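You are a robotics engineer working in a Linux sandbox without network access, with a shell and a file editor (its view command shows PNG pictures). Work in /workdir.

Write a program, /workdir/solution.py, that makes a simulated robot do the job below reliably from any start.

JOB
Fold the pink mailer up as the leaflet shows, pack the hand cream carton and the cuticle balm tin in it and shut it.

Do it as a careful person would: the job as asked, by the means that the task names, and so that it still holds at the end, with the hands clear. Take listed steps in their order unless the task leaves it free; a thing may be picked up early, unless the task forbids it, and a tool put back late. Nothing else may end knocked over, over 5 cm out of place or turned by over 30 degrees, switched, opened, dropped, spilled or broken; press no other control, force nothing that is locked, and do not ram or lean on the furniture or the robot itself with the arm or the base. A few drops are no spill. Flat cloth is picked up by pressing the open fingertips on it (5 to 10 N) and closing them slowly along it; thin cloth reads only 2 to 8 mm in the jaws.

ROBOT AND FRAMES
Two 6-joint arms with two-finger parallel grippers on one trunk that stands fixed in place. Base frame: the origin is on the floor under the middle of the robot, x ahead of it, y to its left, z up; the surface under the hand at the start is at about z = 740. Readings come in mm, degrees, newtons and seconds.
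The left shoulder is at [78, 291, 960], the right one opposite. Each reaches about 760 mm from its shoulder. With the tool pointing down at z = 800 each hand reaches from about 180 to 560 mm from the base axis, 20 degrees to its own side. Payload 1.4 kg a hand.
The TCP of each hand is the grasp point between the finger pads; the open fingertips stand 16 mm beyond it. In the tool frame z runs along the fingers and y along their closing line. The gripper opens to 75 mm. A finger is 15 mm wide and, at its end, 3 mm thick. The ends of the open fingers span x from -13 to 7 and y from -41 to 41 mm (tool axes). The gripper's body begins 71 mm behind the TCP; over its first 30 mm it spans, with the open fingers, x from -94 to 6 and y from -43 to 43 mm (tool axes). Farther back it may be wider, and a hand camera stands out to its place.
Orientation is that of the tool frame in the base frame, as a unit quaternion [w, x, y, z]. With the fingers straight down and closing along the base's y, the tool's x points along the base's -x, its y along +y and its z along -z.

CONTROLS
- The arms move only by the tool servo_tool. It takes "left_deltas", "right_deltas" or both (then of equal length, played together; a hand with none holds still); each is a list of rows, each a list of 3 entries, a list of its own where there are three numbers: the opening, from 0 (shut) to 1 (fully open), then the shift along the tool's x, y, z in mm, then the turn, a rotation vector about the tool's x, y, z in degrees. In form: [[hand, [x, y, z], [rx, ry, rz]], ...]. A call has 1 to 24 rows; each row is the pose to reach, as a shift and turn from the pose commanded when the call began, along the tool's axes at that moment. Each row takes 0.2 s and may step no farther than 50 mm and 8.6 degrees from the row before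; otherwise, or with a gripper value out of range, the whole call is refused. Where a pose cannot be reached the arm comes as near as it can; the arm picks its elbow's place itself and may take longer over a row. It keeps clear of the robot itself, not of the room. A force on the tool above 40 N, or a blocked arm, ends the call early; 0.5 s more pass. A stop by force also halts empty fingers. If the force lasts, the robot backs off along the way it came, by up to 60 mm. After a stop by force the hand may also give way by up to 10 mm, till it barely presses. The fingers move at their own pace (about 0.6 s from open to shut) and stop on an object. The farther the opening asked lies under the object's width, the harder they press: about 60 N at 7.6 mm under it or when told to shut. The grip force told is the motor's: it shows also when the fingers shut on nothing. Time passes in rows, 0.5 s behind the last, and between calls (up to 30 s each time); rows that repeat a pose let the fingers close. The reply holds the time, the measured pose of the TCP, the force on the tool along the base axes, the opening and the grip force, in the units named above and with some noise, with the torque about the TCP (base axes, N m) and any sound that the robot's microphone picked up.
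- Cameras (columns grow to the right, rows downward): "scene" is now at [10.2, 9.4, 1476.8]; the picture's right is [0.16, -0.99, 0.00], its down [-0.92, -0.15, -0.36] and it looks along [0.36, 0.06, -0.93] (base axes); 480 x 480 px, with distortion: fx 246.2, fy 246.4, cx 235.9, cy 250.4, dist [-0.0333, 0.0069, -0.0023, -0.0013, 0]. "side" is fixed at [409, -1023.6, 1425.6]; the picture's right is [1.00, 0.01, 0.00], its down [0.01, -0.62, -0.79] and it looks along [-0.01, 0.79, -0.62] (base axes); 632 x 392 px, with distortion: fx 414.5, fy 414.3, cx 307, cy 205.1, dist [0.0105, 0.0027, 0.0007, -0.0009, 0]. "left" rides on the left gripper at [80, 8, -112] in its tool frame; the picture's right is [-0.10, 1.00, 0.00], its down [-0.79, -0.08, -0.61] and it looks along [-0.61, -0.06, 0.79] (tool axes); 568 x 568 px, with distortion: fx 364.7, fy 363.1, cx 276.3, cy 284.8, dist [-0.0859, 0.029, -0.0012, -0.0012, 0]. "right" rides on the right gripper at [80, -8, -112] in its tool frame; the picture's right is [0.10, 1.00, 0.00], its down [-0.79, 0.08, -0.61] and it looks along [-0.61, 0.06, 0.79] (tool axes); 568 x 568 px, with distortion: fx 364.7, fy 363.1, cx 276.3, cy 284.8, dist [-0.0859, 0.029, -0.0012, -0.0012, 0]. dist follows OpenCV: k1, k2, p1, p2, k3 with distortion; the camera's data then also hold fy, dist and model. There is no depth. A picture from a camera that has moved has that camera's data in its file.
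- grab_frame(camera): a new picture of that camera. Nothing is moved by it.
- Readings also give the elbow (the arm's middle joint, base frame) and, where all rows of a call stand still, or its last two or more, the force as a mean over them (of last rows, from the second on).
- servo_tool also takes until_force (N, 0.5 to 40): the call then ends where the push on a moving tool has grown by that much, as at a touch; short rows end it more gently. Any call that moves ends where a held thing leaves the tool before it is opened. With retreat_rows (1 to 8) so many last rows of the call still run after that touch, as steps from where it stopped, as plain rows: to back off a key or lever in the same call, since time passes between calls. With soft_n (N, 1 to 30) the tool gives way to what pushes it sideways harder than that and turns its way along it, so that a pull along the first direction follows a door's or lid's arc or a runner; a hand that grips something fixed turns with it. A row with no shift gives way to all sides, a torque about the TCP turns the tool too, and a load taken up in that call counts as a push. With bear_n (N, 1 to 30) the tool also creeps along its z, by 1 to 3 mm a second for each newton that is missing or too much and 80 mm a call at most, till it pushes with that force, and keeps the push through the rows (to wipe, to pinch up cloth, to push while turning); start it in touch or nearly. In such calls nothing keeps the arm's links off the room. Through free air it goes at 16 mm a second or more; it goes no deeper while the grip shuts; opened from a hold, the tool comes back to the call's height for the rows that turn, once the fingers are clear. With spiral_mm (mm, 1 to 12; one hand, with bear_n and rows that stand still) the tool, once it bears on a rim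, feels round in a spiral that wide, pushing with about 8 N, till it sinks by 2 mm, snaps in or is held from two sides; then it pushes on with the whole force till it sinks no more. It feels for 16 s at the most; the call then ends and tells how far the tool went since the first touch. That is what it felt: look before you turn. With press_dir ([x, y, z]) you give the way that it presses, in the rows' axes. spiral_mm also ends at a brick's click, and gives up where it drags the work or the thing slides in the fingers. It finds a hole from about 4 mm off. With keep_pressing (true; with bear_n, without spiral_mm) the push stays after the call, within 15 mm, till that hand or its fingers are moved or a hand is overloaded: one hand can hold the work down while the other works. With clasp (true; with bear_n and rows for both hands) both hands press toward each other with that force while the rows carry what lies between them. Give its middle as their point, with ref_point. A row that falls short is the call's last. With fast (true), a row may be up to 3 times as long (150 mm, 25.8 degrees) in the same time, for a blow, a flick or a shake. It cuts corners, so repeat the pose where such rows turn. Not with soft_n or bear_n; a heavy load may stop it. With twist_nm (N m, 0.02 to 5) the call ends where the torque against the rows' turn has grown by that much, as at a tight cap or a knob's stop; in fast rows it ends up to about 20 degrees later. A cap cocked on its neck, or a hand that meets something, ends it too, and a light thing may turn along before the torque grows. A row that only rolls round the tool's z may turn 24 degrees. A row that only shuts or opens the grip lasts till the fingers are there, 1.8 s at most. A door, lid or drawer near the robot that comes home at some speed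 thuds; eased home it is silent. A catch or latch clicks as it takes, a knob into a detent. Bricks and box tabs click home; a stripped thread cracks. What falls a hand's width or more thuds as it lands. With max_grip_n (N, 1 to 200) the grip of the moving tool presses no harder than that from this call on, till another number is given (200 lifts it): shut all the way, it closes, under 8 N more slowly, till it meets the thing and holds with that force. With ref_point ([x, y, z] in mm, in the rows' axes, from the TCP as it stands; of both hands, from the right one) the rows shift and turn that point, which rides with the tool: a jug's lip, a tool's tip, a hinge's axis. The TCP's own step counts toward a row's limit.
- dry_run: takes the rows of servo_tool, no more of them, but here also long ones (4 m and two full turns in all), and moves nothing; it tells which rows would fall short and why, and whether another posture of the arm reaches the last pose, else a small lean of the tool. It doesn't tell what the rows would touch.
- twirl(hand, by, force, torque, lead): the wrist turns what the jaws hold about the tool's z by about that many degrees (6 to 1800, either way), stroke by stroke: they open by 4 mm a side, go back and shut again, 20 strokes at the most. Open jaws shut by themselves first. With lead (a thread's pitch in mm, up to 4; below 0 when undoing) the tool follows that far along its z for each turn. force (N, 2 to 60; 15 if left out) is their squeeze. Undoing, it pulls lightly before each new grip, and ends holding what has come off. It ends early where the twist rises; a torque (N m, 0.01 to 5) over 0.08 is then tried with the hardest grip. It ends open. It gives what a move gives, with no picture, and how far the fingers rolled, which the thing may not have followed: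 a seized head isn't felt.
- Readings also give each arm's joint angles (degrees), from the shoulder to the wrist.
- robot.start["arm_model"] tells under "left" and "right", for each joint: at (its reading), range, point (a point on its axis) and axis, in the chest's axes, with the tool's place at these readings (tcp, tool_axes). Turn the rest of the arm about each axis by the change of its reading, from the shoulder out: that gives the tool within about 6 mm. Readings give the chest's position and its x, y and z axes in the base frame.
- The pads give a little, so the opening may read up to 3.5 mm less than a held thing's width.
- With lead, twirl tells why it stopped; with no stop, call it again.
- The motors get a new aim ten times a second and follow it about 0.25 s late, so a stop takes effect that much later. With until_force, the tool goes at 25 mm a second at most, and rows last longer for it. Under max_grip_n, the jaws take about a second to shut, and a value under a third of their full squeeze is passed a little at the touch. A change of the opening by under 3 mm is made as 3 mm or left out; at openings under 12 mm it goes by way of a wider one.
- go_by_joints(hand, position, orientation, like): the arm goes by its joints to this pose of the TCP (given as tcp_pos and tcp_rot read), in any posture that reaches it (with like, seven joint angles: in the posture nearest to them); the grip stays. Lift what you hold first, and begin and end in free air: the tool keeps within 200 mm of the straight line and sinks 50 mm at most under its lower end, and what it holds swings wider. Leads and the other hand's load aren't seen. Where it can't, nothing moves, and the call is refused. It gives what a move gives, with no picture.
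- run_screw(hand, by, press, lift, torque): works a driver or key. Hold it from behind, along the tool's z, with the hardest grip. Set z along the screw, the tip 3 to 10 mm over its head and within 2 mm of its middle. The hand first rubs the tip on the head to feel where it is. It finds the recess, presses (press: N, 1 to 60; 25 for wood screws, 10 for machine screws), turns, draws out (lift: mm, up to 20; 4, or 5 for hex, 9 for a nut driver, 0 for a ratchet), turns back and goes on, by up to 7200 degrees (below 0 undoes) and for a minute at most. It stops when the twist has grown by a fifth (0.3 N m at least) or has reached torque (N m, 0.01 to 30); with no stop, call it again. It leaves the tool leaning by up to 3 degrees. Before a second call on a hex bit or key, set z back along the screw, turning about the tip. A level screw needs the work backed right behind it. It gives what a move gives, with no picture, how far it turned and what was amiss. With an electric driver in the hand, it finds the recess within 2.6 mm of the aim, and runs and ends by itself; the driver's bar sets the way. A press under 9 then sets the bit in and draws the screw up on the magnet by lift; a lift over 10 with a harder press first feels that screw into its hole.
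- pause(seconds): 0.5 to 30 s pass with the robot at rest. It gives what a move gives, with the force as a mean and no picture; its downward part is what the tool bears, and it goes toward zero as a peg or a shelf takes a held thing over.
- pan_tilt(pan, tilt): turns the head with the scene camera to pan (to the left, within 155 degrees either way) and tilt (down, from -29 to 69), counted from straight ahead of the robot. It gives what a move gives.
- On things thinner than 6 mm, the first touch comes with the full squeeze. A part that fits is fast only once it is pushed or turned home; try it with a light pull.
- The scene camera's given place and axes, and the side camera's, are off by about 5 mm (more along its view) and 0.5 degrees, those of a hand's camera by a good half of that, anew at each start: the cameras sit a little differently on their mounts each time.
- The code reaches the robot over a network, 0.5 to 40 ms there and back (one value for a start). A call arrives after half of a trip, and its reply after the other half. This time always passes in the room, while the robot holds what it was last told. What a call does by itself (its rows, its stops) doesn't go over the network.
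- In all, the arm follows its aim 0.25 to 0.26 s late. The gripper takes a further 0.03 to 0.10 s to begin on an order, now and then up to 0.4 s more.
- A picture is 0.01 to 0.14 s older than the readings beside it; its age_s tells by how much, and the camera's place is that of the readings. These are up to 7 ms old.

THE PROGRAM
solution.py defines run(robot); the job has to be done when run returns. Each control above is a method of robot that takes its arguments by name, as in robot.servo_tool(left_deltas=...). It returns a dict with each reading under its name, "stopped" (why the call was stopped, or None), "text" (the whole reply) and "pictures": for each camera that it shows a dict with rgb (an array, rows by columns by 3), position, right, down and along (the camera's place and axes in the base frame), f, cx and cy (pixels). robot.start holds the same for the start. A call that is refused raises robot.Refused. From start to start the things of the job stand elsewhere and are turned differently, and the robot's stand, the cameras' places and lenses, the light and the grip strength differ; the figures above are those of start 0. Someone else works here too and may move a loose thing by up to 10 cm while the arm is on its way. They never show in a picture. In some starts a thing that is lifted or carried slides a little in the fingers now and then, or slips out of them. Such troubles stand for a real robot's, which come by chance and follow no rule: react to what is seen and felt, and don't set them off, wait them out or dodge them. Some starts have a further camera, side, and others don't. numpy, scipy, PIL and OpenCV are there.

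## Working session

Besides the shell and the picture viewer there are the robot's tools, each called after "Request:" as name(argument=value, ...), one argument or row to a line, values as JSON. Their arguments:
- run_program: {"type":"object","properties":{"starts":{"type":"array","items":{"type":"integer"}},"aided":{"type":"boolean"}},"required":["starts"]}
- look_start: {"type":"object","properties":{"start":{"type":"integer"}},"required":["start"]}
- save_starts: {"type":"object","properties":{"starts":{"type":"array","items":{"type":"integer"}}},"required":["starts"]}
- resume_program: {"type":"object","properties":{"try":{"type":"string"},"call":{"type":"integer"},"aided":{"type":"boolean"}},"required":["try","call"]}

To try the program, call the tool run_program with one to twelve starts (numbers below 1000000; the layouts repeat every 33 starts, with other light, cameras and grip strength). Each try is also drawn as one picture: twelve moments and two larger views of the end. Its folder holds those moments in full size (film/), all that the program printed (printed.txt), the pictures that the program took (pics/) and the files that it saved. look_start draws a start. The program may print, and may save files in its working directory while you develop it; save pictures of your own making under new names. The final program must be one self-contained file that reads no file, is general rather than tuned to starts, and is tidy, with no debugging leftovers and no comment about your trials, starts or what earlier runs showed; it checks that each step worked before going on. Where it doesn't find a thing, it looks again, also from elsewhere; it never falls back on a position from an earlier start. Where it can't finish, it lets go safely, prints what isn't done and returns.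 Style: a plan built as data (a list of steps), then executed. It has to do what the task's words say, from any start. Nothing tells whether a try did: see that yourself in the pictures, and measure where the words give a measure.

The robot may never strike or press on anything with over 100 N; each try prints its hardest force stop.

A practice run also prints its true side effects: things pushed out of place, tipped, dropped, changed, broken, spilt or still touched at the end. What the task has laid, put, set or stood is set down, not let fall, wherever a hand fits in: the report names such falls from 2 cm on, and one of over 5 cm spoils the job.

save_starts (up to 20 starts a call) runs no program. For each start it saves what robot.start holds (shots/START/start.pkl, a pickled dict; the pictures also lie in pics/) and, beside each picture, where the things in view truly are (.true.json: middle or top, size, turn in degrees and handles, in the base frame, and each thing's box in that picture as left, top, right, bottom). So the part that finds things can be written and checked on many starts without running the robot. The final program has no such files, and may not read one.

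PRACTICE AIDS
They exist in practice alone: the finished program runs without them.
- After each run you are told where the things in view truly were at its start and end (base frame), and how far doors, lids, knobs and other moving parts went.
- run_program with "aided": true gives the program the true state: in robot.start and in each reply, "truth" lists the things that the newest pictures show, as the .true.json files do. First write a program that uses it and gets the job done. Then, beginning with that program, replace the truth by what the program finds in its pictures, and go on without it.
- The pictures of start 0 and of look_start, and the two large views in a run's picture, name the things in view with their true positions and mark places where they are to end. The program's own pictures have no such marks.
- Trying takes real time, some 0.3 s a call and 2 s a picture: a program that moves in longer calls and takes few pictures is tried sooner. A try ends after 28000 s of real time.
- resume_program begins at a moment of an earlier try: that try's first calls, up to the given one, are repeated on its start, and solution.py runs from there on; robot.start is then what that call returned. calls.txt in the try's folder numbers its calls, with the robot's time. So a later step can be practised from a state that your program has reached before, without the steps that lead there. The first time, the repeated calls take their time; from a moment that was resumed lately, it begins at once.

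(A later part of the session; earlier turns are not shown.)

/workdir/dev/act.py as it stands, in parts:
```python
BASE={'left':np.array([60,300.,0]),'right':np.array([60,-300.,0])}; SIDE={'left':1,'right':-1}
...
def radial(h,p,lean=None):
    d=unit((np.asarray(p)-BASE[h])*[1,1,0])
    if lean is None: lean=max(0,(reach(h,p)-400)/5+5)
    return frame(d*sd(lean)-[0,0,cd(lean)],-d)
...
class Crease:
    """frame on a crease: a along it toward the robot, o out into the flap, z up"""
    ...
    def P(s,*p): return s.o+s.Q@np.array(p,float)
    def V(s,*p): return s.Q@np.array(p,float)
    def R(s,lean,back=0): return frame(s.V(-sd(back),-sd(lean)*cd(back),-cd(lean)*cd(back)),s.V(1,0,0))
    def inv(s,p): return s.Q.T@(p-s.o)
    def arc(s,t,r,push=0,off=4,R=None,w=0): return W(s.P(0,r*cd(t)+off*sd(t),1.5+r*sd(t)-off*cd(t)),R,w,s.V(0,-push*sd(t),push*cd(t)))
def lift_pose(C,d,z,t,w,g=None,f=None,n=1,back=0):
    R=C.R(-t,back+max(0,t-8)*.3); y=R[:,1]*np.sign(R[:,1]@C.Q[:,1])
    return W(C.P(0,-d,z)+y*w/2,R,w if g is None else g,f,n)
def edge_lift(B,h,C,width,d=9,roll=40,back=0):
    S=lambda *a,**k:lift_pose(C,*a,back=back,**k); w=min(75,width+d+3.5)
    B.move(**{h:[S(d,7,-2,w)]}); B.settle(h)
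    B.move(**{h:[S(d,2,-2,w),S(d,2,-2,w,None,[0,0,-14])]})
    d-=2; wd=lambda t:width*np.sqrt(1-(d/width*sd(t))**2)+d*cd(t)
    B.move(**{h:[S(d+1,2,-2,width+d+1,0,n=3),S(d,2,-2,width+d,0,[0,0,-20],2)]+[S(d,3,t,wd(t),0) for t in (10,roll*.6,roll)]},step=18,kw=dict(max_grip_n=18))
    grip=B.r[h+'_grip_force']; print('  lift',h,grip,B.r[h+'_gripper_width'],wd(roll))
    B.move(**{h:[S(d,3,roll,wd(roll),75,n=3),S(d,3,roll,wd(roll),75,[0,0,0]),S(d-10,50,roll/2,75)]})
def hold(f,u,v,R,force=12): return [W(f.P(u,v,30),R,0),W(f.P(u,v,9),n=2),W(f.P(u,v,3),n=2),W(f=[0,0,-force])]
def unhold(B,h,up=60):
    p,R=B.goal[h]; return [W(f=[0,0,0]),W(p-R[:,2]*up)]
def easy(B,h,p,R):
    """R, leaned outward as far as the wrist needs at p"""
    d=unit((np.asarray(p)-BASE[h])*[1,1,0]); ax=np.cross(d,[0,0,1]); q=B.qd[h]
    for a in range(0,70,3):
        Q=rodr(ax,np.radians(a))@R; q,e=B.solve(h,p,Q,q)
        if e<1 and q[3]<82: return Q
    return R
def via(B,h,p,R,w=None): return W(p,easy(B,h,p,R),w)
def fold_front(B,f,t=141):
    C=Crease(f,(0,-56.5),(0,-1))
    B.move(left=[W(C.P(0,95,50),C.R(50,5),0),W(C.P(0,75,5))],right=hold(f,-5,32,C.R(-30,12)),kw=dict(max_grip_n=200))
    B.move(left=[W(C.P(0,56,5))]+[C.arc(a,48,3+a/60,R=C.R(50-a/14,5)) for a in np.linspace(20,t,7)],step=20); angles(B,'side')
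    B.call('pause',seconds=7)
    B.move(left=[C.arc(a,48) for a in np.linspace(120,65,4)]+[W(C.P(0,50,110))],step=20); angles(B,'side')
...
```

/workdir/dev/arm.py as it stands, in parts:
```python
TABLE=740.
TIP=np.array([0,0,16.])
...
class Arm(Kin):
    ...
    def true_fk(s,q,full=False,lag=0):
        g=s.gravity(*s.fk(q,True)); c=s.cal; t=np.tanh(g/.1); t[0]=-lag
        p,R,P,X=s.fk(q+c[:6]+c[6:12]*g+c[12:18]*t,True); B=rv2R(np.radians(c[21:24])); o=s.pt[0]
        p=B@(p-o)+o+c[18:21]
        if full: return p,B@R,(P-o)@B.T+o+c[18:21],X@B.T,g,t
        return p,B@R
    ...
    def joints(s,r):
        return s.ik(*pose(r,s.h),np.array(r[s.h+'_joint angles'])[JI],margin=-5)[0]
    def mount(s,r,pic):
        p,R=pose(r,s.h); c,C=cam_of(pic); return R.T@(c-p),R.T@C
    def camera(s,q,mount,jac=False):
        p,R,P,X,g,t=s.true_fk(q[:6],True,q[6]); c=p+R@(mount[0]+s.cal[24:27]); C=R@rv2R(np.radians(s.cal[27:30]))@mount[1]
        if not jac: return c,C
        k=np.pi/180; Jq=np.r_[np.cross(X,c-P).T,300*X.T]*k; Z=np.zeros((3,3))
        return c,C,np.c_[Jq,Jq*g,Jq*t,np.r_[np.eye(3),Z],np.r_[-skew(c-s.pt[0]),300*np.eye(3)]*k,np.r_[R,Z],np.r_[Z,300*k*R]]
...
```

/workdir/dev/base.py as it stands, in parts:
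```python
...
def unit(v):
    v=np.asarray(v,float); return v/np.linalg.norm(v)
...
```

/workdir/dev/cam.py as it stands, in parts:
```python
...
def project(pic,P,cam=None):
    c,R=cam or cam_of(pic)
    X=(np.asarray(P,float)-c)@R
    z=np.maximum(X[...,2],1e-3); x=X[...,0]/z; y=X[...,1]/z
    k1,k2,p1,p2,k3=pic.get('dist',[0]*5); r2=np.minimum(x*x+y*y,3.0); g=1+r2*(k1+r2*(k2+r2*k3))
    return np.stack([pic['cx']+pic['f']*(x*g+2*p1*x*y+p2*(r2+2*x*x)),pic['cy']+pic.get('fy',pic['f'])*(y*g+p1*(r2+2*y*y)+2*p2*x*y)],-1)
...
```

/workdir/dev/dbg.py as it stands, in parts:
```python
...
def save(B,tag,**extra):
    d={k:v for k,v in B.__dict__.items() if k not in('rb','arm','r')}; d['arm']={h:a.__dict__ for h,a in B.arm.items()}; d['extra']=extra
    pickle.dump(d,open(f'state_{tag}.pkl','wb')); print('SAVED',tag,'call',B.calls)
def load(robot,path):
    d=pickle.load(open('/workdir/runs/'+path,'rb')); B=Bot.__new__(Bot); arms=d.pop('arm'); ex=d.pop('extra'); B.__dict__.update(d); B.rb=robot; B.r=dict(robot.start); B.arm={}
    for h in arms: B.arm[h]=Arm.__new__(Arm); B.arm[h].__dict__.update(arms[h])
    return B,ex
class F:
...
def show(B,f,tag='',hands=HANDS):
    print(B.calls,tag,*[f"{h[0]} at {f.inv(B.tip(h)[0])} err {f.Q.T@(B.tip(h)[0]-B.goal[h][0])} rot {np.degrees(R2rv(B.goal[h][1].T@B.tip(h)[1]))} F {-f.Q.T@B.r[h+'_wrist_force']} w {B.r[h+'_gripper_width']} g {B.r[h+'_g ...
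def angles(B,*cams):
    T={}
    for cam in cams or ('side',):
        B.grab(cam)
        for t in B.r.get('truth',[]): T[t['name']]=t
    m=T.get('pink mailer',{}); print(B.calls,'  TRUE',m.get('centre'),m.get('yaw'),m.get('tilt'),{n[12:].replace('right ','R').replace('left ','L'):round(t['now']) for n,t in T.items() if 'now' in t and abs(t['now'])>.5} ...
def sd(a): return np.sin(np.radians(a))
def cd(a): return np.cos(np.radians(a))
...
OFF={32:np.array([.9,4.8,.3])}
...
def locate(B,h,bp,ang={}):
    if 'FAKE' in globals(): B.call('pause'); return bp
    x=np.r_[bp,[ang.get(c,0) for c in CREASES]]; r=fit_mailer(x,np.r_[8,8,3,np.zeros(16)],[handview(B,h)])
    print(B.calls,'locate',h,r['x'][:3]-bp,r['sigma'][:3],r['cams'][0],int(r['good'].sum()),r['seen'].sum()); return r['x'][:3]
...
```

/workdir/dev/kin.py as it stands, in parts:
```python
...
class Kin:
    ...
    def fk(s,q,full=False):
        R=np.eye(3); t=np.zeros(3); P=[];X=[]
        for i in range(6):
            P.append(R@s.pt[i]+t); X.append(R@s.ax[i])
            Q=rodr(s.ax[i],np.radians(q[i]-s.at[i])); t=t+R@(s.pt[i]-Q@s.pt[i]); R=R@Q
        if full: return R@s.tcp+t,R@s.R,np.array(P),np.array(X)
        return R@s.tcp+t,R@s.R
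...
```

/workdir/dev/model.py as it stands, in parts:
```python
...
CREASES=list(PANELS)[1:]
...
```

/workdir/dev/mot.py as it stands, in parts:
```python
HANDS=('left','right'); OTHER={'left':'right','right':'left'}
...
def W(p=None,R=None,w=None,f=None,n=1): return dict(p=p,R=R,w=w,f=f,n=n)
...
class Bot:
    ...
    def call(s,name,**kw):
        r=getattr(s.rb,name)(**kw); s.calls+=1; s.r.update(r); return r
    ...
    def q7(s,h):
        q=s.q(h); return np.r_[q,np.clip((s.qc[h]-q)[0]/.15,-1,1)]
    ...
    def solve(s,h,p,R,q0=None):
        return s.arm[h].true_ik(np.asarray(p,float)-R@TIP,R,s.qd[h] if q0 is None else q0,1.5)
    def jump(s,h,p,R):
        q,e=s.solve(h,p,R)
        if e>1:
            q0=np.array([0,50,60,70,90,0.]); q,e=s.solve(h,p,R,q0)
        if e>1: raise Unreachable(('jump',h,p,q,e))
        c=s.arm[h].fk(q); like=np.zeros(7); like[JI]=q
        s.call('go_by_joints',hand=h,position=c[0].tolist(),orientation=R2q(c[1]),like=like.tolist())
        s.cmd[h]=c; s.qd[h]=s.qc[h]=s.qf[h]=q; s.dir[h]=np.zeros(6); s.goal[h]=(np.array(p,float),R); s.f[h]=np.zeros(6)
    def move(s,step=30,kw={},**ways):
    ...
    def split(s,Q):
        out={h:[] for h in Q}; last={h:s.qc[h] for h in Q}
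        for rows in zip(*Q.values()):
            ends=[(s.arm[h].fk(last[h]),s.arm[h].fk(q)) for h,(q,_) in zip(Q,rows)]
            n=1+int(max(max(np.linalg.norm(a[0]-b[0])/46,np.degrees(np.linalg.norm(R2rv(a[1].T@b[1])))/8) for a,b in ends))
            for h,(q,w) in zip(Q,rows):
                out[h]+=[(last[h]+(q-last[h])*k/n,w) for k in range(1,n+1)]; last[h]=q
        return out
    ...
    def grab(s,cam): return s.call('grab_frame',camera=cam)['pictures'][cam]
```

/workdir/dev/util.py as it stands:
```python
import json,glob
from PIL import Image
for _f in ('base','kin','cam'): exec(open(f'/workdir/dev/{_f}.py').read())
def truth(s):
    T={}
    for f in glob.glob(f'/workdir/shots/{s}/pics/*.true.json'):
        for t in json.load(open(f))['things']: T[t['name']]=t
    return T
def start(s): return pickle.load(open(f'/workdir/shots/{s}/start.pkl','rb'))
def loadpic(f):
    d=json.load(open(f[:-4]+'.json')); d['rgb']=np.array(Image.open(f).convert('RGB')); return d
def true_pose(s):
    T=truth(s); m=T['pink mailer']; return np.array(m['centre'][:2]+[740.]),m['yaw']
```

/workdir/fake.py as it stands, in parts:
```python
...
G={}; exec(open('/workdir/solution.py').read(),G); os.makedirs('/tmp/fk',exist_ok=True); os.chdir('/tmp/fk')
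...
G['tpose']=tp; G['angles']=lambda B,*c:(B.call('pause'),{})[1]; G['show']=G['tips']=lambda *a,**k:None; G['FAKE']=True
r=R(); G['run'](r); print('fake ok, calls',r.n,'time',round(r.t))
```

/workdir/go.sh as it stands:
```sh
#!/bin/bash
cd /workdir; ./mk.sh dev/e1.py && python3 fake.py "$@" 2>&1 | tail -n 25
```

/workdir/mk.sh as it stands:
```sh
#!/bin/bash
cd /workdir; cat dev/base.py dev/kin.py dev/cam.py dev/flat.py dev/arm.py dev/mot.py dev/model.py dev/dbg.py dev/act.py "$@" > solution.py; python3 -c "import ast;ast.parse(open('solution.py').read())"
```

View /workdir/v.png

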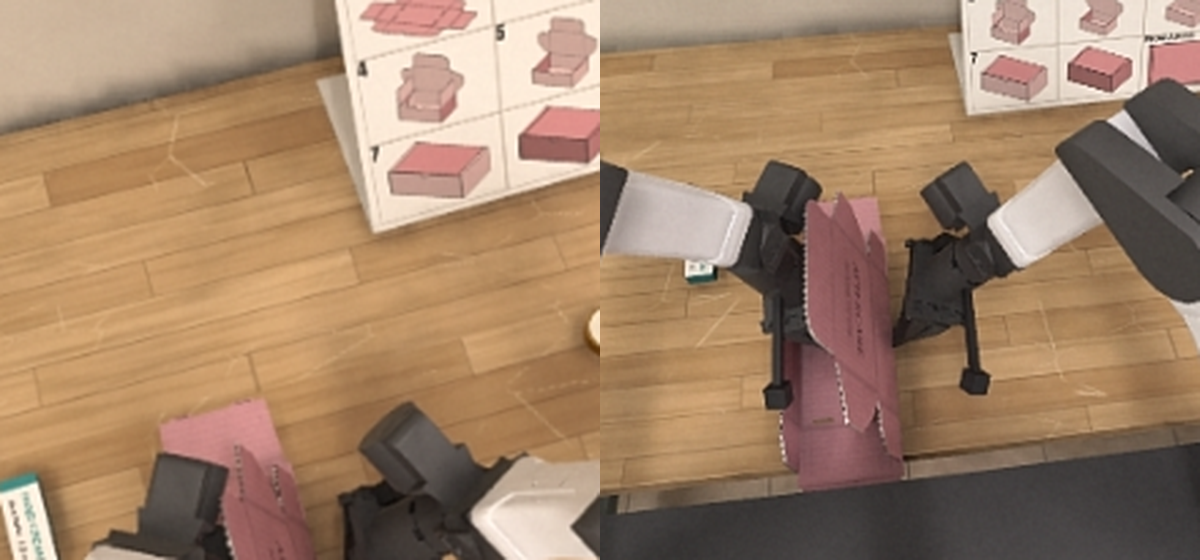

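```bash
cd /workdir
python3 - <<'E'
s=open('/workdir/dev/act.py').read()
s=s[:s.index('def fold_front')]+'''def fold_front(B,f,t=144):
    C=Crease(f,(0,-56.5),(0,-1))
    B.move(left=[W(C.P(0,95,50),C.R(50,5),0),W(C.P(0,75,5))],right=hold(f,-5,32,C.R(-30,12)),kw=dict(max_grip_n=200))
    ways=[C.arc(a,48-max(0,a-90)/9,3+a/60,R=C.R(50+a/8,5)) for a in np.linspace(20,t,7)]
    B.move(left=[W(C.P(0,56,5))]+ways+[W(f=[0,0,-10])],step=20); angles(B,'side'); show(B,f)
def fold_back(B,f,t=144):
    K=Crease(f,(0,56.5),(0,1)); e=lambda a:np.array([0,cd(a),sd(a)])
    tip=lambda t:K.P(*(63*e(t)+109.5*e(1.65*t)+42*e(1.8*t+17)))
    B.move(right=[W(K.P(0,258,45),K.R(52,3),0),W(K.P(0,240,6))],kw=dict(max_grip_n=200))
    B.move(right=[W(K.P(0,220,6))]+[W(tip(a)) for a in np.linspace(4,76,8)],step=20); angles(B,'side')
    B.call('pause',seconds=6)
    B.move(right=[W(tip(55)+K.V(0,20,20)),W(tip(40)+K.V(0,40,10)),W(K.P(0,200,120)),W(K.P(0,130,40),K.R(58,3))],step=25); angles(B,'side')
    B.move(right=[W(K.P(0,60,20))]+[K.arc(a,46,2+a/30,R=K.R(58-max(0,a-60)/6,5)) for a in np.linspace(45,t,6)]+[K.arc(t,46,10)],step=20); angles(B,'side','scene')
    B.call('pause',seconds=9); angles(B,'side'); show(B,f)
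    B.move(right=[K.arc(a,46) for a in np.linspace(130,60,4)]+[W(K.P(0,120,60))],step=20); angles(B,'side')
    C=Crease(f,(0,-56.5),(0,-1))
    B.move(left=[C.arc(a,46) for a in np.linspace(130,65,4)]+[W(C.P(0,60,100),C.R(30,5))],step=20); angles(B,'side')
'''
open('/workdir/dev/act.py','w').write(s)
E
cat > dev/e1.py <<'E'
def run(robot):
    B,ex=load(robot,'023_start32/state_a.pkl'); bp=ex['bp']; f=F(bp)
    C=Crease(f,(35,-56.5),(0,-1))
    B.move(left=[W(C.P(0,30,60),C.R(2),75)],right=[W(f.P(0,100,60),C.R(-30,12),0)])
    bp=locate(B,'left',bp); f=F(bp); C=Crease(f,(35,-56.5),(0,-1))
    B.move(right=[W(f.P(0,180,60))])
    edge_lift(B,'left',C,62.5); angles(B,'side')
    B.move(left=[W(C.P(0,70,90),C.R(30,5),0)]); bp=locate(B,'right',bp,{'front':15}); f=F(bp)
    fold_front(B,f); T=Crease(f,(20,229.2),(0,1))
    B.move(right=unhold(B,'right')+[W(T.P(0,30,60),T.R(2),75)])
    bp=locate(B,'right',bp,{'front':140}); f=F(bp); T=Crease(f,(20,229.2),(0,1))
    edge_lift(B,'right',T,56); angles(B,'side')
    B.move(right=[W(T.P(0,70,90),T.R(30,5),0)])
    save(B,'a',bp=bp)
    fold_back(B,f)
    B.move(left=[via(B,'left',f.P(0,-120,130),C.R(15,10),75)]); angles(B,'side','scene','left','right')
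    save(B,'b',bp=bp)
E
./go.sh 32 023_start32/state_a.pkl
```

```text
  lift left 0.1 10.464907436984273 67.70013573786615
   ## body in table 27 left 734.219832661019
   ## body in table 29 left 720.3251236021894
   ## body in table 31 left 720.3251236021894
   ## body in table 32 left 720.3251236021894
   ## body in table 33 left 720.3251236021894
   ## body in table 34 left 720.3251236021894
   ## body in table 35 left 720.3251236021894
   ## body in table 36 left 720.3251236021894
   ## body in table 37 left 720.3251236021894
  lift right 0.0 9.557948792445638 61.181253947007185
   ## body in table 38 left 720.3251236021894
   ## body in table 40 left 720.3251236021894
SAVED a call 40
   ## body in table 41 left 720.3251236021894
   ## body in table 42 left 720.3251236021894
   ## body in table 45 left 720.3251236021894
   ## body in table 47 left 720.3251236021894
   ## body in table 51 left 720.3251236021894
SAVED b call 56
fake ok, calls 56 time 63
```

Request:
resume_program(
  try="runs/023_start32",
  call=11,
  aided=true,
)

```text
start 32: the program ran to its end; ended at 101 s after 43 calls; force stops 0; side effects: none; picture: runs/036_start32/film.png
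truly, at the start (base frame, mm): pink mailer middle [424.0, -33.0, 741.0], turned -81.0 degrees; hand cream carton middle [510.0, 248.0, 750.0], turned -178.0 degrees; pink mailer inside top [427.0, -32.0, 743.0], turned -81.0 degrees; cuticle balm tin middle [546.0, -325.0, 749.0], turned -139.0 degrees; pink mailer left inner wall middle [393.0, 159.0, 741.0], turned to 0.0 degrees (shut 90.0, open 0.0); pink mailer right inner wall middle [454.0, -224.0, 741.0], turned to 0.0 degrees (shut 90.0, open 0.0); pink mailer left wall top middle [399.0, 125.0, 741.0], turned to 0.0 degrees (shut 90.0, open 0.0); pink mailer right wall top middle [448.0, -191.0, 741.0], turned to 0.0 degrees (shut 90.0, open 0.0); pink mailer right front ear middle [356.0, -160.0, 741.0], turned to -0.0 degrees (shut 90.0, open 0.0)
truly, at the end (base frame, mm): pink mailer middle [350.0, 37.0, 742.0], turned -178.0 degrees; hand cream carton middle [510.0, 248.0, 750.0], turned -178.0 degrees; pink mailer inside top [350.0, 33.0, 743.0], turned -178.0 degrees; cuticle balm tin middle [546.0, -325.0, 749.0], turned -139.0 degrees; pink mailer lid middle [353.0, -40.0, 858.0], turned to 0.5 degrees (shut 90.0, open 0.0); pink mailer back wall middle [352.0, -25.0, 773.0], turned to 79.8 degrees (shut 90.0, open 0.0); pink mailer right lid wing middle [248.0, -44.0, 858.0], turned to 0.1 degrees (shut 90.0, open 0.0); pink mailer front wall middle [348.0, 97.0, 772.0], turned to 82.9 degrees (shut 90.0, open 0.0); pink mailer left lid wing middle [458.0, -36.0, 858.0], turned to 0.1 degrees (shut 90.0, open 0.0); pink mailer tuck flap middle [353.0, -45.0, 939.0], turned to 19.2 degrees (shut 90.0, open 0.0); pink mailer right back ear middle [237.0, -29.0, 771.0], turned to -0.9 degrees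 (shut 90.0, open 0.0); pink mailer left back ear middle [467.0, -21.0, 771.0], turned to -0.9 degrees (shut 90.0, open 0.0); pink mailer left front ear middle [463.0, 101.0, 771.0], turned to -0.9 degrees (shut 90.0, open 0.0); pink mailer right front ear middle [233.0, 93.0, 771.0], turned to -0.9 degrees (shut 90.0, open 0.0); pink mailer right outer wall middle [225.0, 32.0, 742.0], turned to -0.0 degrees (shut 90.0, open 0.0); pink mailer left outer wall middle [475.0, 41.0, 741.0], turned to 0.0 degrees (shut 90.0, open 0.0)
truly, parts that move: pink mailer left inner wall turns from 90 (shut) to 0 (open) degrees: 0 at the start, 0 to 0 on the way, -0 at the end; pink mailer right inner wall turns from 90 (shut) to 0 (open) degrees: 0 at the start, 0 to 0 on the way, -0 at the end; pink mailer left wall top turns from 90 (shut) to 0 (open) degrees: 0 at the start, 0 to 0 on the way, -0 at the end; pink mailer right wall top turns from 90 (shut) to 0 (open) degrees: 0 at the start, 0 to 0.3 on the way, 0.2 at the end; pink mailer right front ear turns from 90 (shut) to 0 (open) degrees: -0 at the start, -6.9 to 0.1 on the way, -0.9 at the end; pink mailer left front ear turns from 90 (shut) to 0 (open) degrees: -0 at the start, -6.9 to -0 on the way, -0.9 at the end; pink mailer right back ear turns from 90 (shut) to 0 (open) degrees: -0 at the start, -11 to -0 on the way, -0.9 at the end; pink mailer right outer wall turns from 90 (shut) to 0 (open) degrees: 0 at the start, 0 to 0.2 on the way, -0 at the end
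13 locate left [-2.8 -0.2 -0.1] [1.2 0.9 0.2] [0.  0.  0.1 0.1 0.1 0. ] 104 140
  lift left 0.1 54.7 67.70013573786615
19   TRUE [351.0, 63.0, 742.0] -179.0 0 {'front wall': 15}
21 locate right [ 2.1 -0.6 -0.2] [1.3 1.  0.3] [-0.   0.   0.1  0.3  0.3  0. ] 115 145
24   TRUE [351.0, 63.0, 741.0] -179.0 0 {'front wall': 138, 'Lfront ear': -7, 'Rfront ear': -7}
24  l at [ -2.3 -34.8  21.3] err [ -2.3 -10.   -8.1] rot [-2.4 -1.8 -1.3] F [ -1.3   3.2 -12. ] w 0.0 g 42.8 r at [-3.7 35.2  1.8] err [ 1.3  3.2 -1.2] rot [ 0.8  0.1 -0.4] F [  0.2  -1.7 -14.8] w 0.0 g 42.8
26 locate right [ 2.  -1.8  0.2] [1.3 0.9 0.2] [-0.   0.   0.7 -0.1 -0.6  0. ] 82 142
  lift right 14.9 52.9 61.181253947007185
33   TRUE [351.0, 62.0, 741.0] -179.0 0 {'front wall': 139, 'tuck flap': 17, 'Lfront ear': -6, 'Rfront ear': -6}
SAVED a call 34
37   TRUE [351.0, 62.0, 741.0] -179.0 0 {'front wall': 139, 'tuck flap': 23, 'lid': 10, 'back wall': 108, 'Lfront ear': -6, 'Rfront ear': -6}
40   TRUE [351.0, 61.0, 741.0] -179.0 0 {'front wall': 139, 'lid': 1, 'Lfront ear': -6, 'Rfront ear': -6, 'back wall': 57, 'tuck flap': 19}
43   TRUE [351.0, 61.0, 741.0] -179.0 0 {'front wall': 139, 'back wall': 138, 'lid': 1, 'tuck flap': 19, 'Lfront ear': -6, 'Rback ear': -4, 'Rfront ear': -6, 'Lback ear': -4}
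45   TRUE [351.0, 61.0, 741.0] -179.0 0 {'front wall': 139, 'back wall': 141, 'lid': 1, 'tuck flap': 19, 'Rback ear': -11, 'Lfront ear': -7, 'Rfront ear': -7, 'Lback ear': -11}
45  l at [ -0.1 -35.7  20.2] err [-2.  -8.9 -9.2] rot [-2.3 -1.5 -1.2] F [ -0.2   2.7 -12.2] w 0.0 g 42.9 r at [ 1.4 20.9 31.2] err [ 1.4 -0.7 -0.6] rot [-0.1  0.1  0.1] F [-2.4 -4.9 -8.7] w 0.0 g 42.0
47   TRUE [351.0, 61.0, 741.0] -179.0 0 {'front wall': 139, 'back wall': 82, 'Lfront ear': -7, 'Rfront ear': -7, 'Lback ear': -1, 'Rback ear': -1}
49   TRUE [350.0, 37.0, 742.0] -178.0 0 {'back wall': 80, 'front wall': 83, 'tuck flap': 19, 'Rback ear': -1, 'Lback ear': -1, 'Lfront ear': -1, 'Rfront ear': -1}
54   TRUE [350.0, 37.0, 742.0] -178.0 0 {'back wall': 80, 'front wall': 83, 'tuck flap': 19, 'Rback ear': -1, 'Lback ear': -1, 'Lfront ear': -1, 'Rfront ear': -1}
SAVED b call 54
```

```bash
cd /workdir
cat >> dev/dbg.py <<'E'
TN={'front':'front wall','back':'back wall','lid':'lid','tuck':'tuck flap'}
for s_ in ('left','right'): TN.update({s_+' '+a:s_+' '+b for a,b in (('front ear','front ear'),('back ear','back ear'),('outer','outer wall'),('top','wall top'),('inner','inner wall'),('wing','lid wing'))})
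SHORT={c:''.join(w[0] for w in c.split()).upper() if ' ' in c else c for c in CREASES}
def truth_x(B,x,cams=('side','scene'),s=32):
    x=np.array(x,float)
    if 'FAKE' in globals(): return x
    T={}
    for cam in cams:
        B.grab(cam); T.update({t['name']:t for t in B.r.get('truth',[])})
    if 'pink mailer' in T: m=T['pink mailer']; p=np.array([*m['centre'][:2],m['yaw']])+OFF[s]; p[2]=x[2]+(p[2]-x[2]+180)%360-180; x[:3]=p
    for i,c in enumerate(CREASES):
        if 'pink mailer '+TN[c] in T: x[3+i]=T['pink mailer '+TN[c]]['now']
    B.T=T; return x
def xs(x): return f'{x[:3]} '+' '.join(f'{SHORT[c]}{a:.0f}' for c,a in zip(CREASES,x[3:]) if abs(a)>1.5)
def tell(B,x,tag='',cams=('side',)):
    x=truth_x(B,x,cams); print(B.calls,tag,xs(x)); return x
def snap(B,x,tag):
    """both hands to their look poses; keeps the views with the truth"""
    B.move(**{h:[look_way(B,h,F(x).P(0,0,0))] for h in HANDS})
    if 'FAKE' in globals(): return x
    views=[(p,B.arm[h].camera(B.q7(h),B.arm[h].mount(B.r,p))) for h in HANDS for p in [B.grab(h)]]; T={t['name']:t for t in B.r.get('truth',[])}
    x=tell(B,x,tag,('side','scene')); pickle.dump((x,views,B.r['pictures']['scene']),open(f'snap_{tag}.pkl','wb')); return x
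E
cat >> dev/act.py <<'E'
def ang(x,name): return x[3+CREASES.index(name)]
def look_way(B,h,target,w=75):
    p=target-unit((target-BASE[h])*[1,1,0])*175+[0,0,150]
    return via(B,h,p,radial(h,p,4),w)
def plan_carry(B,now,goal,wall):
    best=(-1,)
    for h in HANDS:
        for sign in (1,-1):
            for u in (-45,45):
                q=np.array([0,50,60,70,90,0.]); n=0; ways=[]
                for t in np.linspace(0,1,13):
                    f=F(now+(goal-now)*t); p=f.P(u,-56.5-44*cd(wall),1.5+44*sd(wall)); R=f.R([0,cd(wall),-sd(wall)],[sign,0,0])
                    q,e=B.solve(h,p,R,q)
                    if e>1 or abs(q[5])>110 or q[3]>84 or unit(f.inv(BASE[h])[:2]-f.inv(p)[:2])[1]>.2: break
                    ways.append((p,R))
                score=len(ways)-(abs(q[5])/200 if len(ways)==13 else 0)
                if score>best[0]: best=(score,h,ways)
    return best[1:]
def carry(B,x,goal):
    h,ways=plan_carry(B,x[:3],goal,ang(x,'front')); p,R=ways[0]; o=OTHER[h]; print('carry',h,len(ways))
    rest=np.array([250,250*SIDE[o],TABLE+150]); up=p-R[:,2]*70
    B.move(**{o:[via(B,o,rest,radial(o,rest,5))]}); B.jump(h,up+[0,0,30],easy(B,h,up+[0,0,30],R))
    B.move(**{h:[W(up,R,45),W(p,R,45),W(w=0,n=4)]},kw=dict(max_grip_n=25))
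    B.move(**{h:[W(p+[0,0,1],R) for p,R in ways[1:]]},step=15); p,R=ways[-1]
    B.move(**{h:[W(w=45,n=2),W(p-R[:,2]*70)]})
    x=x.copy(); x[:3]+=(goal-x[:3])*(len(ways)-1)/12; return x
E
cat > dev/e1.py <<'E'
def run(robot):
    B,ex=load(robot,'036_start32/state_b.pkl'); x=np.r_[350.9,41.8,182.3,83,80,0,19,np.zeros(12)]; goal=np.array([395,0,270.])
    x=tell(B,carry(B,x,goal)); x=tell(B,carry(B,x,goal))
    for h in HANDS: w=look_way(B,h,F(x).P(0,0,0)); B.jump(h,w['p'],w['R'])
    x=snap(B,x,'A'); save(B,'a',x=x)
    for h,k,d in (('left',-1,5),('right',1,11)):
        C=Crease(F(x),(k*163.1,-8),(k,0)); B.move(**{h:[W(C.P(0,30,110),C.R(2),75),W(C.P(0,30,40))]})
        edge_lift(B,h,C,60,d,45); x=tell(B,x)
        B.move(**{h:[W(C.P(0,30,120),C.R(2,5))]}); x=snap(B,x,h)
    save(B,'b',x=x)
E
./go.sh 32 036_start32/state_b.pkl
```

```text
carry left 10
59  [384.   10.4 248.1] front83 back80 tuck19
carry right 13
   ## hands close 61 144
   ## hands close 62 144
64  [395.   0. 270.] front83 back80 tuck19
   ## hands close 65 34
SAVED a call 67
   ## body in table 75 left 733.6003410468111
  lift left 0.1 8.888892376974443 62.0838086174797
   ## body in table 76 left 733.6003409571382
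76  [395.   0. 270.] front83 back80 tuck19
   ## body in table 86 right 733.8092596446471
  lift right 0.0 9.667481490286072 66.02550643473295
   ## body in table 87 right 733.8092626822717
87  [395.   0. 270.] front83 back80 tuck19
SAVED b call 89
fake ok, calls 89 time 63
```

```bash
cd /workdir; sed -i '/body in table/d' fake.py; python3 - <<'E'
s=open('/workdir/dev/act.py').read()
s=s.replace("rest=np.array([250,250*SIDE[o],TABLE+150])","rest=np.array([250,330*SIDE[o],TABLE+150])")
s=s.replace("    x=x.copy(); x[:3]+=","    rest[1]*=-.7; B.jump(h,rest,radial(h,rest,5))\n    x=x.copy(); x[:3]+=")
open('/workdir/dev/act.py','w').write(s)
E
sed -i '/for h in HANDS: w=look_way/d' dev/e1.py; ./go.sh 32 036_start32/state_b.pkl
```

```text
carry left 10
60  [384.   10.4 248.1] front83 back80 tuck19
carry right 13
66  [395.   0. 270.] front83 back80 tuck19
SAVED a call 67
  lift left 0.1 8.888892376974443 62.0838086174797
76  [395.   0. 270.] front83 back80 tuck19
  lift right 0.0 9.667481490286072 66.02550643473295
87  [395.   0. 270.] front83 back80 tuck19
SAVED b call 89
fake ok, calls 89 time 63
```

Request:
resume_program(
  try="runs/036_start32",
  call=54,
  aided=true,
)

```text
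start 32: the program ran to its end; ended at 172 s after 49 calls; force stops 0; side effects: none; picture: runs/037_start32/film.png
truly, at the start (base frame, mm): pink mailer middle [424.0, -33.0, 741.0], turned -81.0 degrees; hand cream carton middle [510.0, 248.0, 750.0], turned -178.0 degrees; pink mailer inside top [427.0, -32.0, 743.0], turned -81.0 degrees; cuticle balm tin middle [546.0, -325.0, 749.0], turned -139.0 degrees; pink mailer left inner wall middle [393.0, 159.0, 741.0], turned to 0.0 degrees (shut 90.0, open 0.0); pink mailer right inner wall middle [454.0, -224.0, 741.0], turned to 0.0 degrees (shut 90.0, open 0.0); pink mailer left wall top middle [399.0, 125.0, 741.0], turned to 0.0 degrees (shut 90.0, open 0.0); pink mailer right wall top middle [448.0, -191.0, 741.0], turned to 0.0 degrees (shut 90.0, open 0.0); pink mailer right front ear middle [356.0, -160.0, 741.0], turned to -0.0 degrees (shut 90.0, open 0.0)
truly, at the end (base frame, mm): pink mailer middle [294.0, 29.0, 741.0], turned -135.0 degrees; hand cream carton middle [510.0, 248.0, 750.0], turned -178.0 degrees; pink mailer inside top [297.0, 27.0, 743.0], turned -135.0 degrees; cuticle balm tin middle [546.0, -325.0, 749.0], turned -139.0 degrees; pink mailer front wall middle [251.0, 72.0, 772.0], turned to 82.4 degrees (shut 90.0, open 0.0); pink mailer left front ear middle [332.0, 154.0, 771.0], turned to -0.9 degrees (shut 90.0, open 0.0); pink mailer right front ear middle [170.0, -9.0, 771.0], turned to 0.9 degrees (shut 90.0, open 0.0); pink mailer right lid wing middle [298.0, -124.0, 846.0], turned to 0.1 degrees (shut 90.0, open 0.0); pink mailer left outer wall middle [382.0, 118.0, 741.0], turned to -0.0 degrees (shut 90.0, open 0.0); pink mailer right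 outer wall middle [205.0, -59.0, 742.0], turned to 0.0 degrees (shut 90.0, open 0.0); pink mailer left wall top middle [407.0, 142.0, 742.0], turned to 0.5 degrees (shut 90.0, open 0.0); pink mailer back wall middle [344.0, -21.0, 770.0], turned to 62.8 degrees (shut 90.0, open 0.0); pink mailer right back ear middle [262.0, -102.0, 768.0], turned to -0.9 degrees (shut 90.0, open 0.0); pink mailer tuck flap middle [393.0, -70.0, 922.0], turned to 19.2 degrees (shut 90.0, open 0.0); pink mailer lid middle [372.0, -49.0, 846.0], turned to -0.7 degrees (shut 90.0, open 0.0); pink mailer right inner wall middle [156.0, -108.0, 742.0], turned to -0.0 degrees (shut 90.0, open 0.0)
truly, parts that move: pink mailer left inner wall turns from 90 (shut) to 0 (open) degrees: 0 at the start, 0 to 0.2 on the way, 0.2 at the end; pink mailer right inner wall turns from 90 (shut) to 0 (open) degrees: 0 at the start, 0 to 0 on the way, -0 at the end; pink mailer left wall top turns from 90 (shut) to 0 (open) degrees: 0 at the start, 0 to 0.5 on the way, 0.5 at the end; pink mailer right wall top turns from 90 (shut) to 0 (open) degrees: 0 at the start, 0 to 0.3 on the way, 0.2 at the end; pink mailer right front ear turns from 90 (shut) to 0 (open) degrees: -0 at the start, -6.9 to 1 on the way, 0.9 at the end; pink mailer left front ear turns from 90 (shut) to 0 (open) degrees: -0 at the start, -6.9 to -0 on the way, -0.9 at the end; pink mailer right back ear turns from 90 (shut) to 0 (open) degrees: -0 at the start, -11 to -0 on the way, -0.9 at the end; pink mailer right outer wall turns from 90 (shut) to 0 (open) degrees: 0 at the start, 0 to 0.2 on the way, 0 at the end
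carry left 10
61  [381.9  10.8 247.3] front83 back80 tuck19
carry right 13
68  [393.9   0.8 270.3] front82 back80 tuck19
73 A [393.9   0.8 270.3] front82 back80 tuck19
SAVED a call 73
  !! 79 ['the left forearm leant on something, up to 16 N']
  lift left 0.0 40.3 62.0838086174797
  !! 80 ['the left forearm leant on something, up to 15 N']
81  [293.9  33.8 225.3] front82 back80 tuck19
87 left [294.9  33.8 225.3] front82 back63 tuck19
  !! 88 ["right hand out of reach, approached as far as the arm can: row 14 (row 14: the arm would meet the robot's body; short by 6.0 mm and 7.0 degrees)"]
  !! 89 ["right hand out of reach, approached as far as the arm can: row 1 (row 1: the arm would meet the robot's body; short by 17.0 mm and 0.0 degrees)"]
  !! 90 ["right hand out of reach, approached as far as the arm can: row 1 (row 1: the arm would meet the robot's body; short by 24.0 mm and 6.0 degrees)"]
  !! 91 ["right hand out of reach, approached as far as the arm can: row 1 (row 1: the arm would meet the robot's body; short by 18.0 mm and 6.0 degrees)"]
  !! 94 ["right hand out of reach, approached as far as the arm can: row 6 (row 6: the arm would meet the robot's body; short by 11.0 mm and 3.0 degrees)"]
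  !! 95 ["right hand out of reach, approached as far as the arm can: row 4 (row 4: the arm would meet the robot's body; short by 7.0 mm and 1.0 degrees)"]
  lift right 0.1 53.6 66.02550643473295
97  [294.9  33.8 225.3] front82 back63 tuck19
  !! 99 ['right hand out of reach, approached as far as the arm can: row 7 (row 7: joint 4 at its end (1 is at the shoulder); short by 2.0 mm and 3.0 degrees)']
103 right [294.9  33.8 225.3] front82 back63 tuck19
SAVED b call 103
```

```bash
cd /workdir; ls runs/037_start32/film | tr '\n' ' '; sed -n '76,84p' runs/037_start32/calls.txt | cut -c1-100; python3 - <<'E'
from PIL import Image
import glob
W=Image.new('RGB',(1200,900))
gs=sorted(glob.glob('runs/037_start32/pics/*side.png')); print(gs[:5])
W.paste(Image.open(gs[2]).crop((170,60,470,285)).resize((600,450),Image.LANCZOS),(0,0))
W.paste(Image.open(gs[3]).crop((170,60,470,285)).resize((600,450),Image.LANCZOS),(600,0))
for i,h in enumerate(('left','right')):
    W.paste(Image.open(sorted(glob.glob(f'runs/037_start32/pics/*{h}.png'))[0]).crop((0,0,568,426)).resize((600,450)),(600*i,450))
W.save('v.png')
E
```

```text
00_20s.png 01_35s.png 02_48s.png 03_61s.png 04_75s.png 05_93s.png 06_115s.png 07_133s.png 08_143s.png 09_151s.png 10_168s.png 11_172s.png 76 137.3 s servo_tool
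77 138.0 s servo_tool
78 139.4 s servo_tool
79 143.0 s servo_tool
80 147.1 s servo_tool
81 147.2 s grab_frame
82 148.7 s servo_tool
83 151.1 s servo_tool
84 151.1 s grab_frame
['runs/037_start32/pics/080_side.png', 'runs/037_start32/pics/088_side.png', 'runs/037_start32/pics/093_side.png', 'runs/037_start32/pics/103_side.png', 'runs/037_start32/pics/109_side.png']
```

View /workdir/v.png

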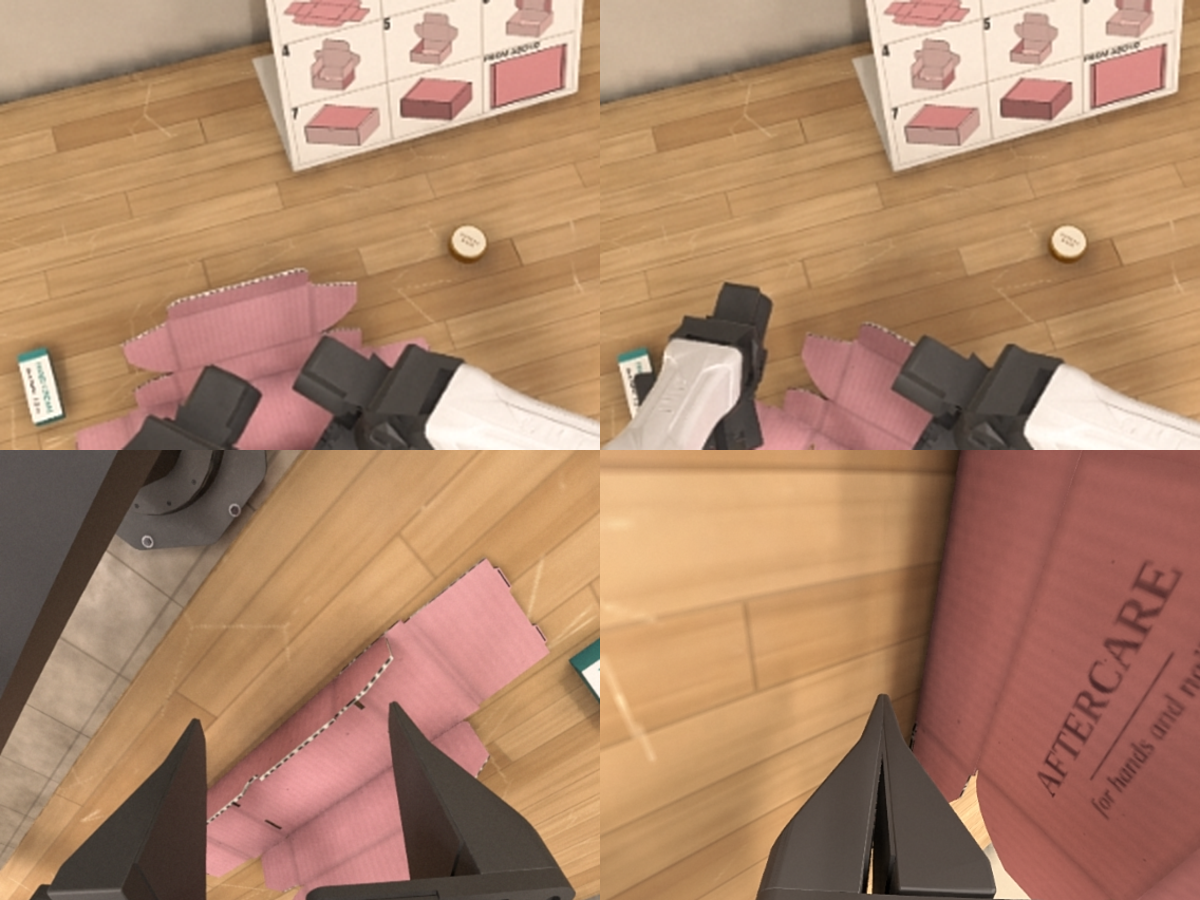

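```bash
cd /workdir; cat > /tmp/wr.py <<'E'
exec(open('/workdir/dev/util.py').read())
for f in ('flat','arm','mot'): exec(open(f'/workdir/dev/{f}.py').read())
from PIL import ImageDraw
st=start(0); A=Arm(st,'right'); q=A.joints(st); p,R,P,X=A.fk(q,True); tip=p+R@TIP
print(q); 
for i in range(6): print(i,R.T@(P[i]-tip),R.T@X[i])
q0=q.copy(); q0[5]=0; p0,R0,P0,X0=A.fk(q0,True)
for i in range(3,6): print('j5=0',i,R0.T@(P0[i]-p0-R0@TIP),R0.T@X0[i])
W_=Image.new('RGB',(1300,650))
for k,(s,cam) in enumerate(((0,'side'),(0,'scene'))):
    pic=st['pictures'][cam]; c=project(pic,tip+[0,0,130]); S=5 if cam=='side' else 3.2; hw=325/S
    im=Image.fromarray(pic['rgb']).transform((650,650),Image.EXTENT,(c[0]-hw,c[1]-hw,c[0]+hw,c[1]+hw),Image.BICUBIC).point(lambda v:255*(v/255)**.6); d=ImageDraw.Draw(im)
    for x in range(-150,101,50):
        for z in range(-300,1,50):
            a=(project(pic,p0+R0@(TIP+[x,0,z]))+.5-c+hw)*S
            if cam=='side' or z==-200: d.ellipse([a[0]-2,a[1]-2,a[0]+2,a[1]+2],fill='red'); d.text(tuple(a+3),f'{x},{z}',fill='yellow') if z in(-200,0) or x==-150 else 0
    W_.paste(im,(650*k,0))
W_.save('/workdir/v.png')
E
python3 /tmp/wr.py
```

```text
[35.1 22.6 83.6 73.4 89.4 34.8]
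0 [ 263.1 -216.1   14.9] [-0.  0. -1.]
1 [ 246.6 -204.2  -25.9] [0.6 0.8 0. ]
2 [ 163.3 -143.3 -268.8] [0.6 0.8 0. ]
3 [ -43.6    0.6 -256.3] [0.6 0.8 0. ]
4 [ -76.4   22.5 -182.3] [ 0.8 -0.6  0. ]
5 [ -44.    -0.1 -147. ] [0. 0. 1.]
j5=0 3 [ -44.1    0.7 -256.3] [-0.  1.  0.]
j5=0 4 [ -83.5   -0.1 -182.3] [1. 0. 0.]
j5=0 5 [ -44.    -0.1 -147. ] [0. 0. 1.]
```

View /workdir/v.png

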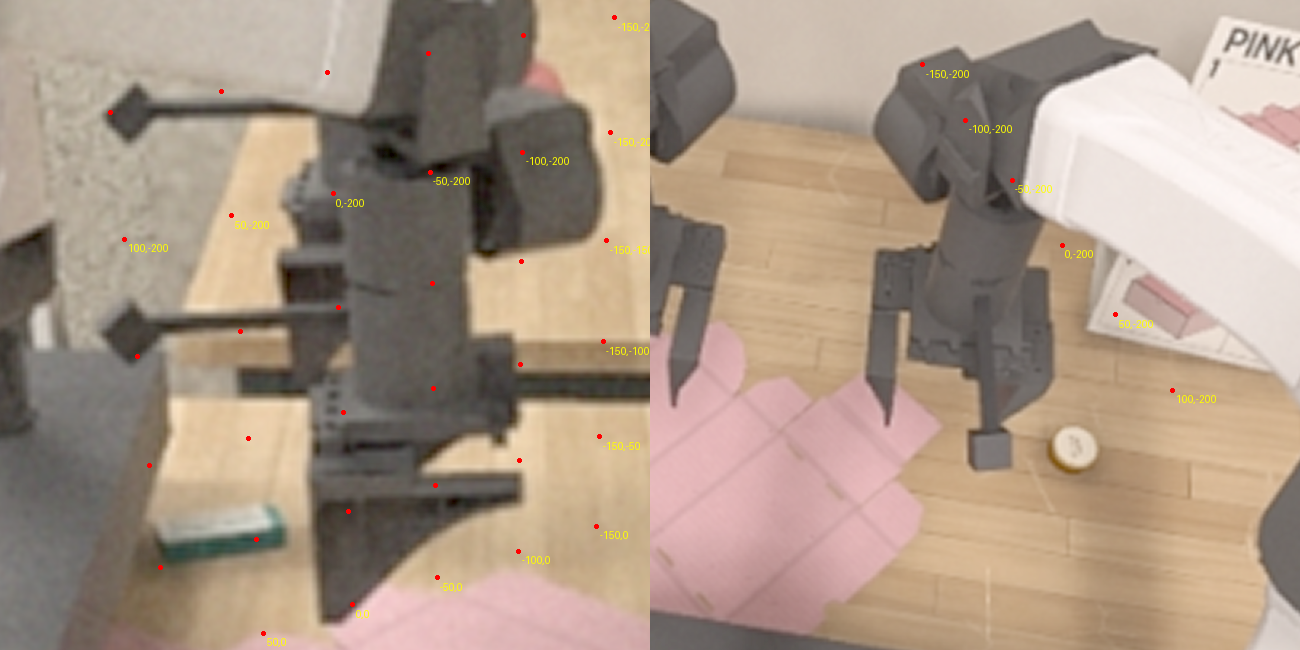

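```bash
cd /workdir
python3 - <<'E'
s=open('/workdir/fake.py').read()
s=s.replace("r=R(); G['run'](r);","""import cv2
def line(a,b,n): return np.linspace(a,b,n)
def parts(A,q,w):
    p,Q,P,X=A.true_fk(q,True)[:4]; t=p+Q@[0,0,16]; L={}
    fin=[];bar=[]
    for s in (1,-1):
        for z in (25,35,45,55,62): fin+=list(line([6,s*(w/2+3+.36*z),-z],[-10-.73*z,s*(w/2+3+.25*z),-z],5))
        bar+=list(line([6,s*(w/2+25),-67],[-94,s*(w/2+25),-67],10))+list(line([-94,s*(w/2+25),-67],[-94,s*w/2,-67],3))
    rail=[v for z in (-87,-105) for y in (-43,43) for v in line([6,y,z],[-94,y,z],10)]+[v for z in (-87,-105) for x in (6,-94) for v in line([x,-43,z],[x,43,z],9)]
    for n,pts,r in (('finger',fin,0),('bar',bar,2),('rail',rail,0),('cyl',[[-44,0,-z] for z in (130,160,190)],32),('cam',[[80,0,-128]],20),('stalk',line([0,0,-128],[60,0,-128],5),6)): L[n]=(t+np.array(pts,float)@Q.T,r)
    L['housing']=(P[4]-np.outer([10,35],X[4]),32); L['forearm']=(line(P[3],P[2],8),38); return L
found={}
def clear(B,h,q):
    if not hasattr(B,'x'): return
    T=G['panel_frames'](B.x)
    for part,(pts,r) in parts(B.arm[h],q,B.w[h]).items():
        for name,(Q,t) in T.items():
            l=(pts-t)@Q; poly=np.array(G['PANELS'][name][3],np.float32); near=np.abs(l[:,2]-1.5)<r+8
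            for a in l[near]:
                d=np.hypot(max(0,-cv2.pointPolygonTest(poly,(float(a[0]),float(a[1])),True)),a[2]-1.5)-r-1.5
                if d<4: k=(B.calls+1,h[0],part,G['SHORT'].get(name,name)); found[k]=min(found.get(k,9),d)
        if pts[:,2].min()-r<742: found[(B.calls+1,h[0],part,'table')]=pts[:,2].min()-r-740
j0=G['Bot'].jac
def jac(B,h,q): clear(B,h,q); return j0(B,h,q)
G['Bot'].jac=jac
import atexit
def rep():
    for c in sorted({k[:2] for k in found}): print('   ~~',*c,*[f'{k[2]}/{k[3]} {d:.0f}' for k,d in found.items() if k[:2]==c])
atexit.register(rep)
r=R(); G['run'](r);""")
open('/workdir/fake.py','w').write(s)
s=open('/workdir/dev/act.py').read()
s=s.replace("R=C.R(-t,back+max(0,t-8)*.3)","R=C.R(-t,max(back,(t-8)*.3))")
open('/workdir/dev/act.py','w').write(s)
E
cat > dev/e1.py <<'E'
def run(robot):
    B,ex=load(robot,'037_start32/state_a.pkl'); B.x=x=ex['x']
    for h,k,d in (('left',-1,5),('right',1,11)):
        C=Crease(F(x),(k*163.1,-25),(k,0)); B.move(**{h:[W(C.P(0,30,110),C.R(2,18),75),W(C.P(0,30,40))]})
        edge_lift(B,h,C,60,d,42,18); x=tell(B,x)
        B.move(**{h:[W(C.P(0,30,120),C.R(2,18))]}); x=snap(B,x,h)
    save(B,'b',x=x)
E
./go.sh 32 037_start32/state_a.pkl
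```

```text
  lift left 0.1 10.277364292952297 62.19584489163633
82  [393.9   0.8 270.3] front82 back80 tuck19
  lift right 0.0 11.177571384305782 66.38531677805915
93  [393.9   0.8 270.3] front82 back80 tuck19
SAVED b call 95
fake ok, calls 95 time 34
   ~~ 81 l rail/front 4
   ~~ 82 l rail/front 4 finger/LO 4
```

```bash
cd /workdir; sed -i 's/163.1,-25/163.1,-20/' dev/e1.py; ./go.sh 32 037_start32/state_a.pkl | grep '~~\|##'
```

```text
   ~~ 82 l finger/LO 4
```

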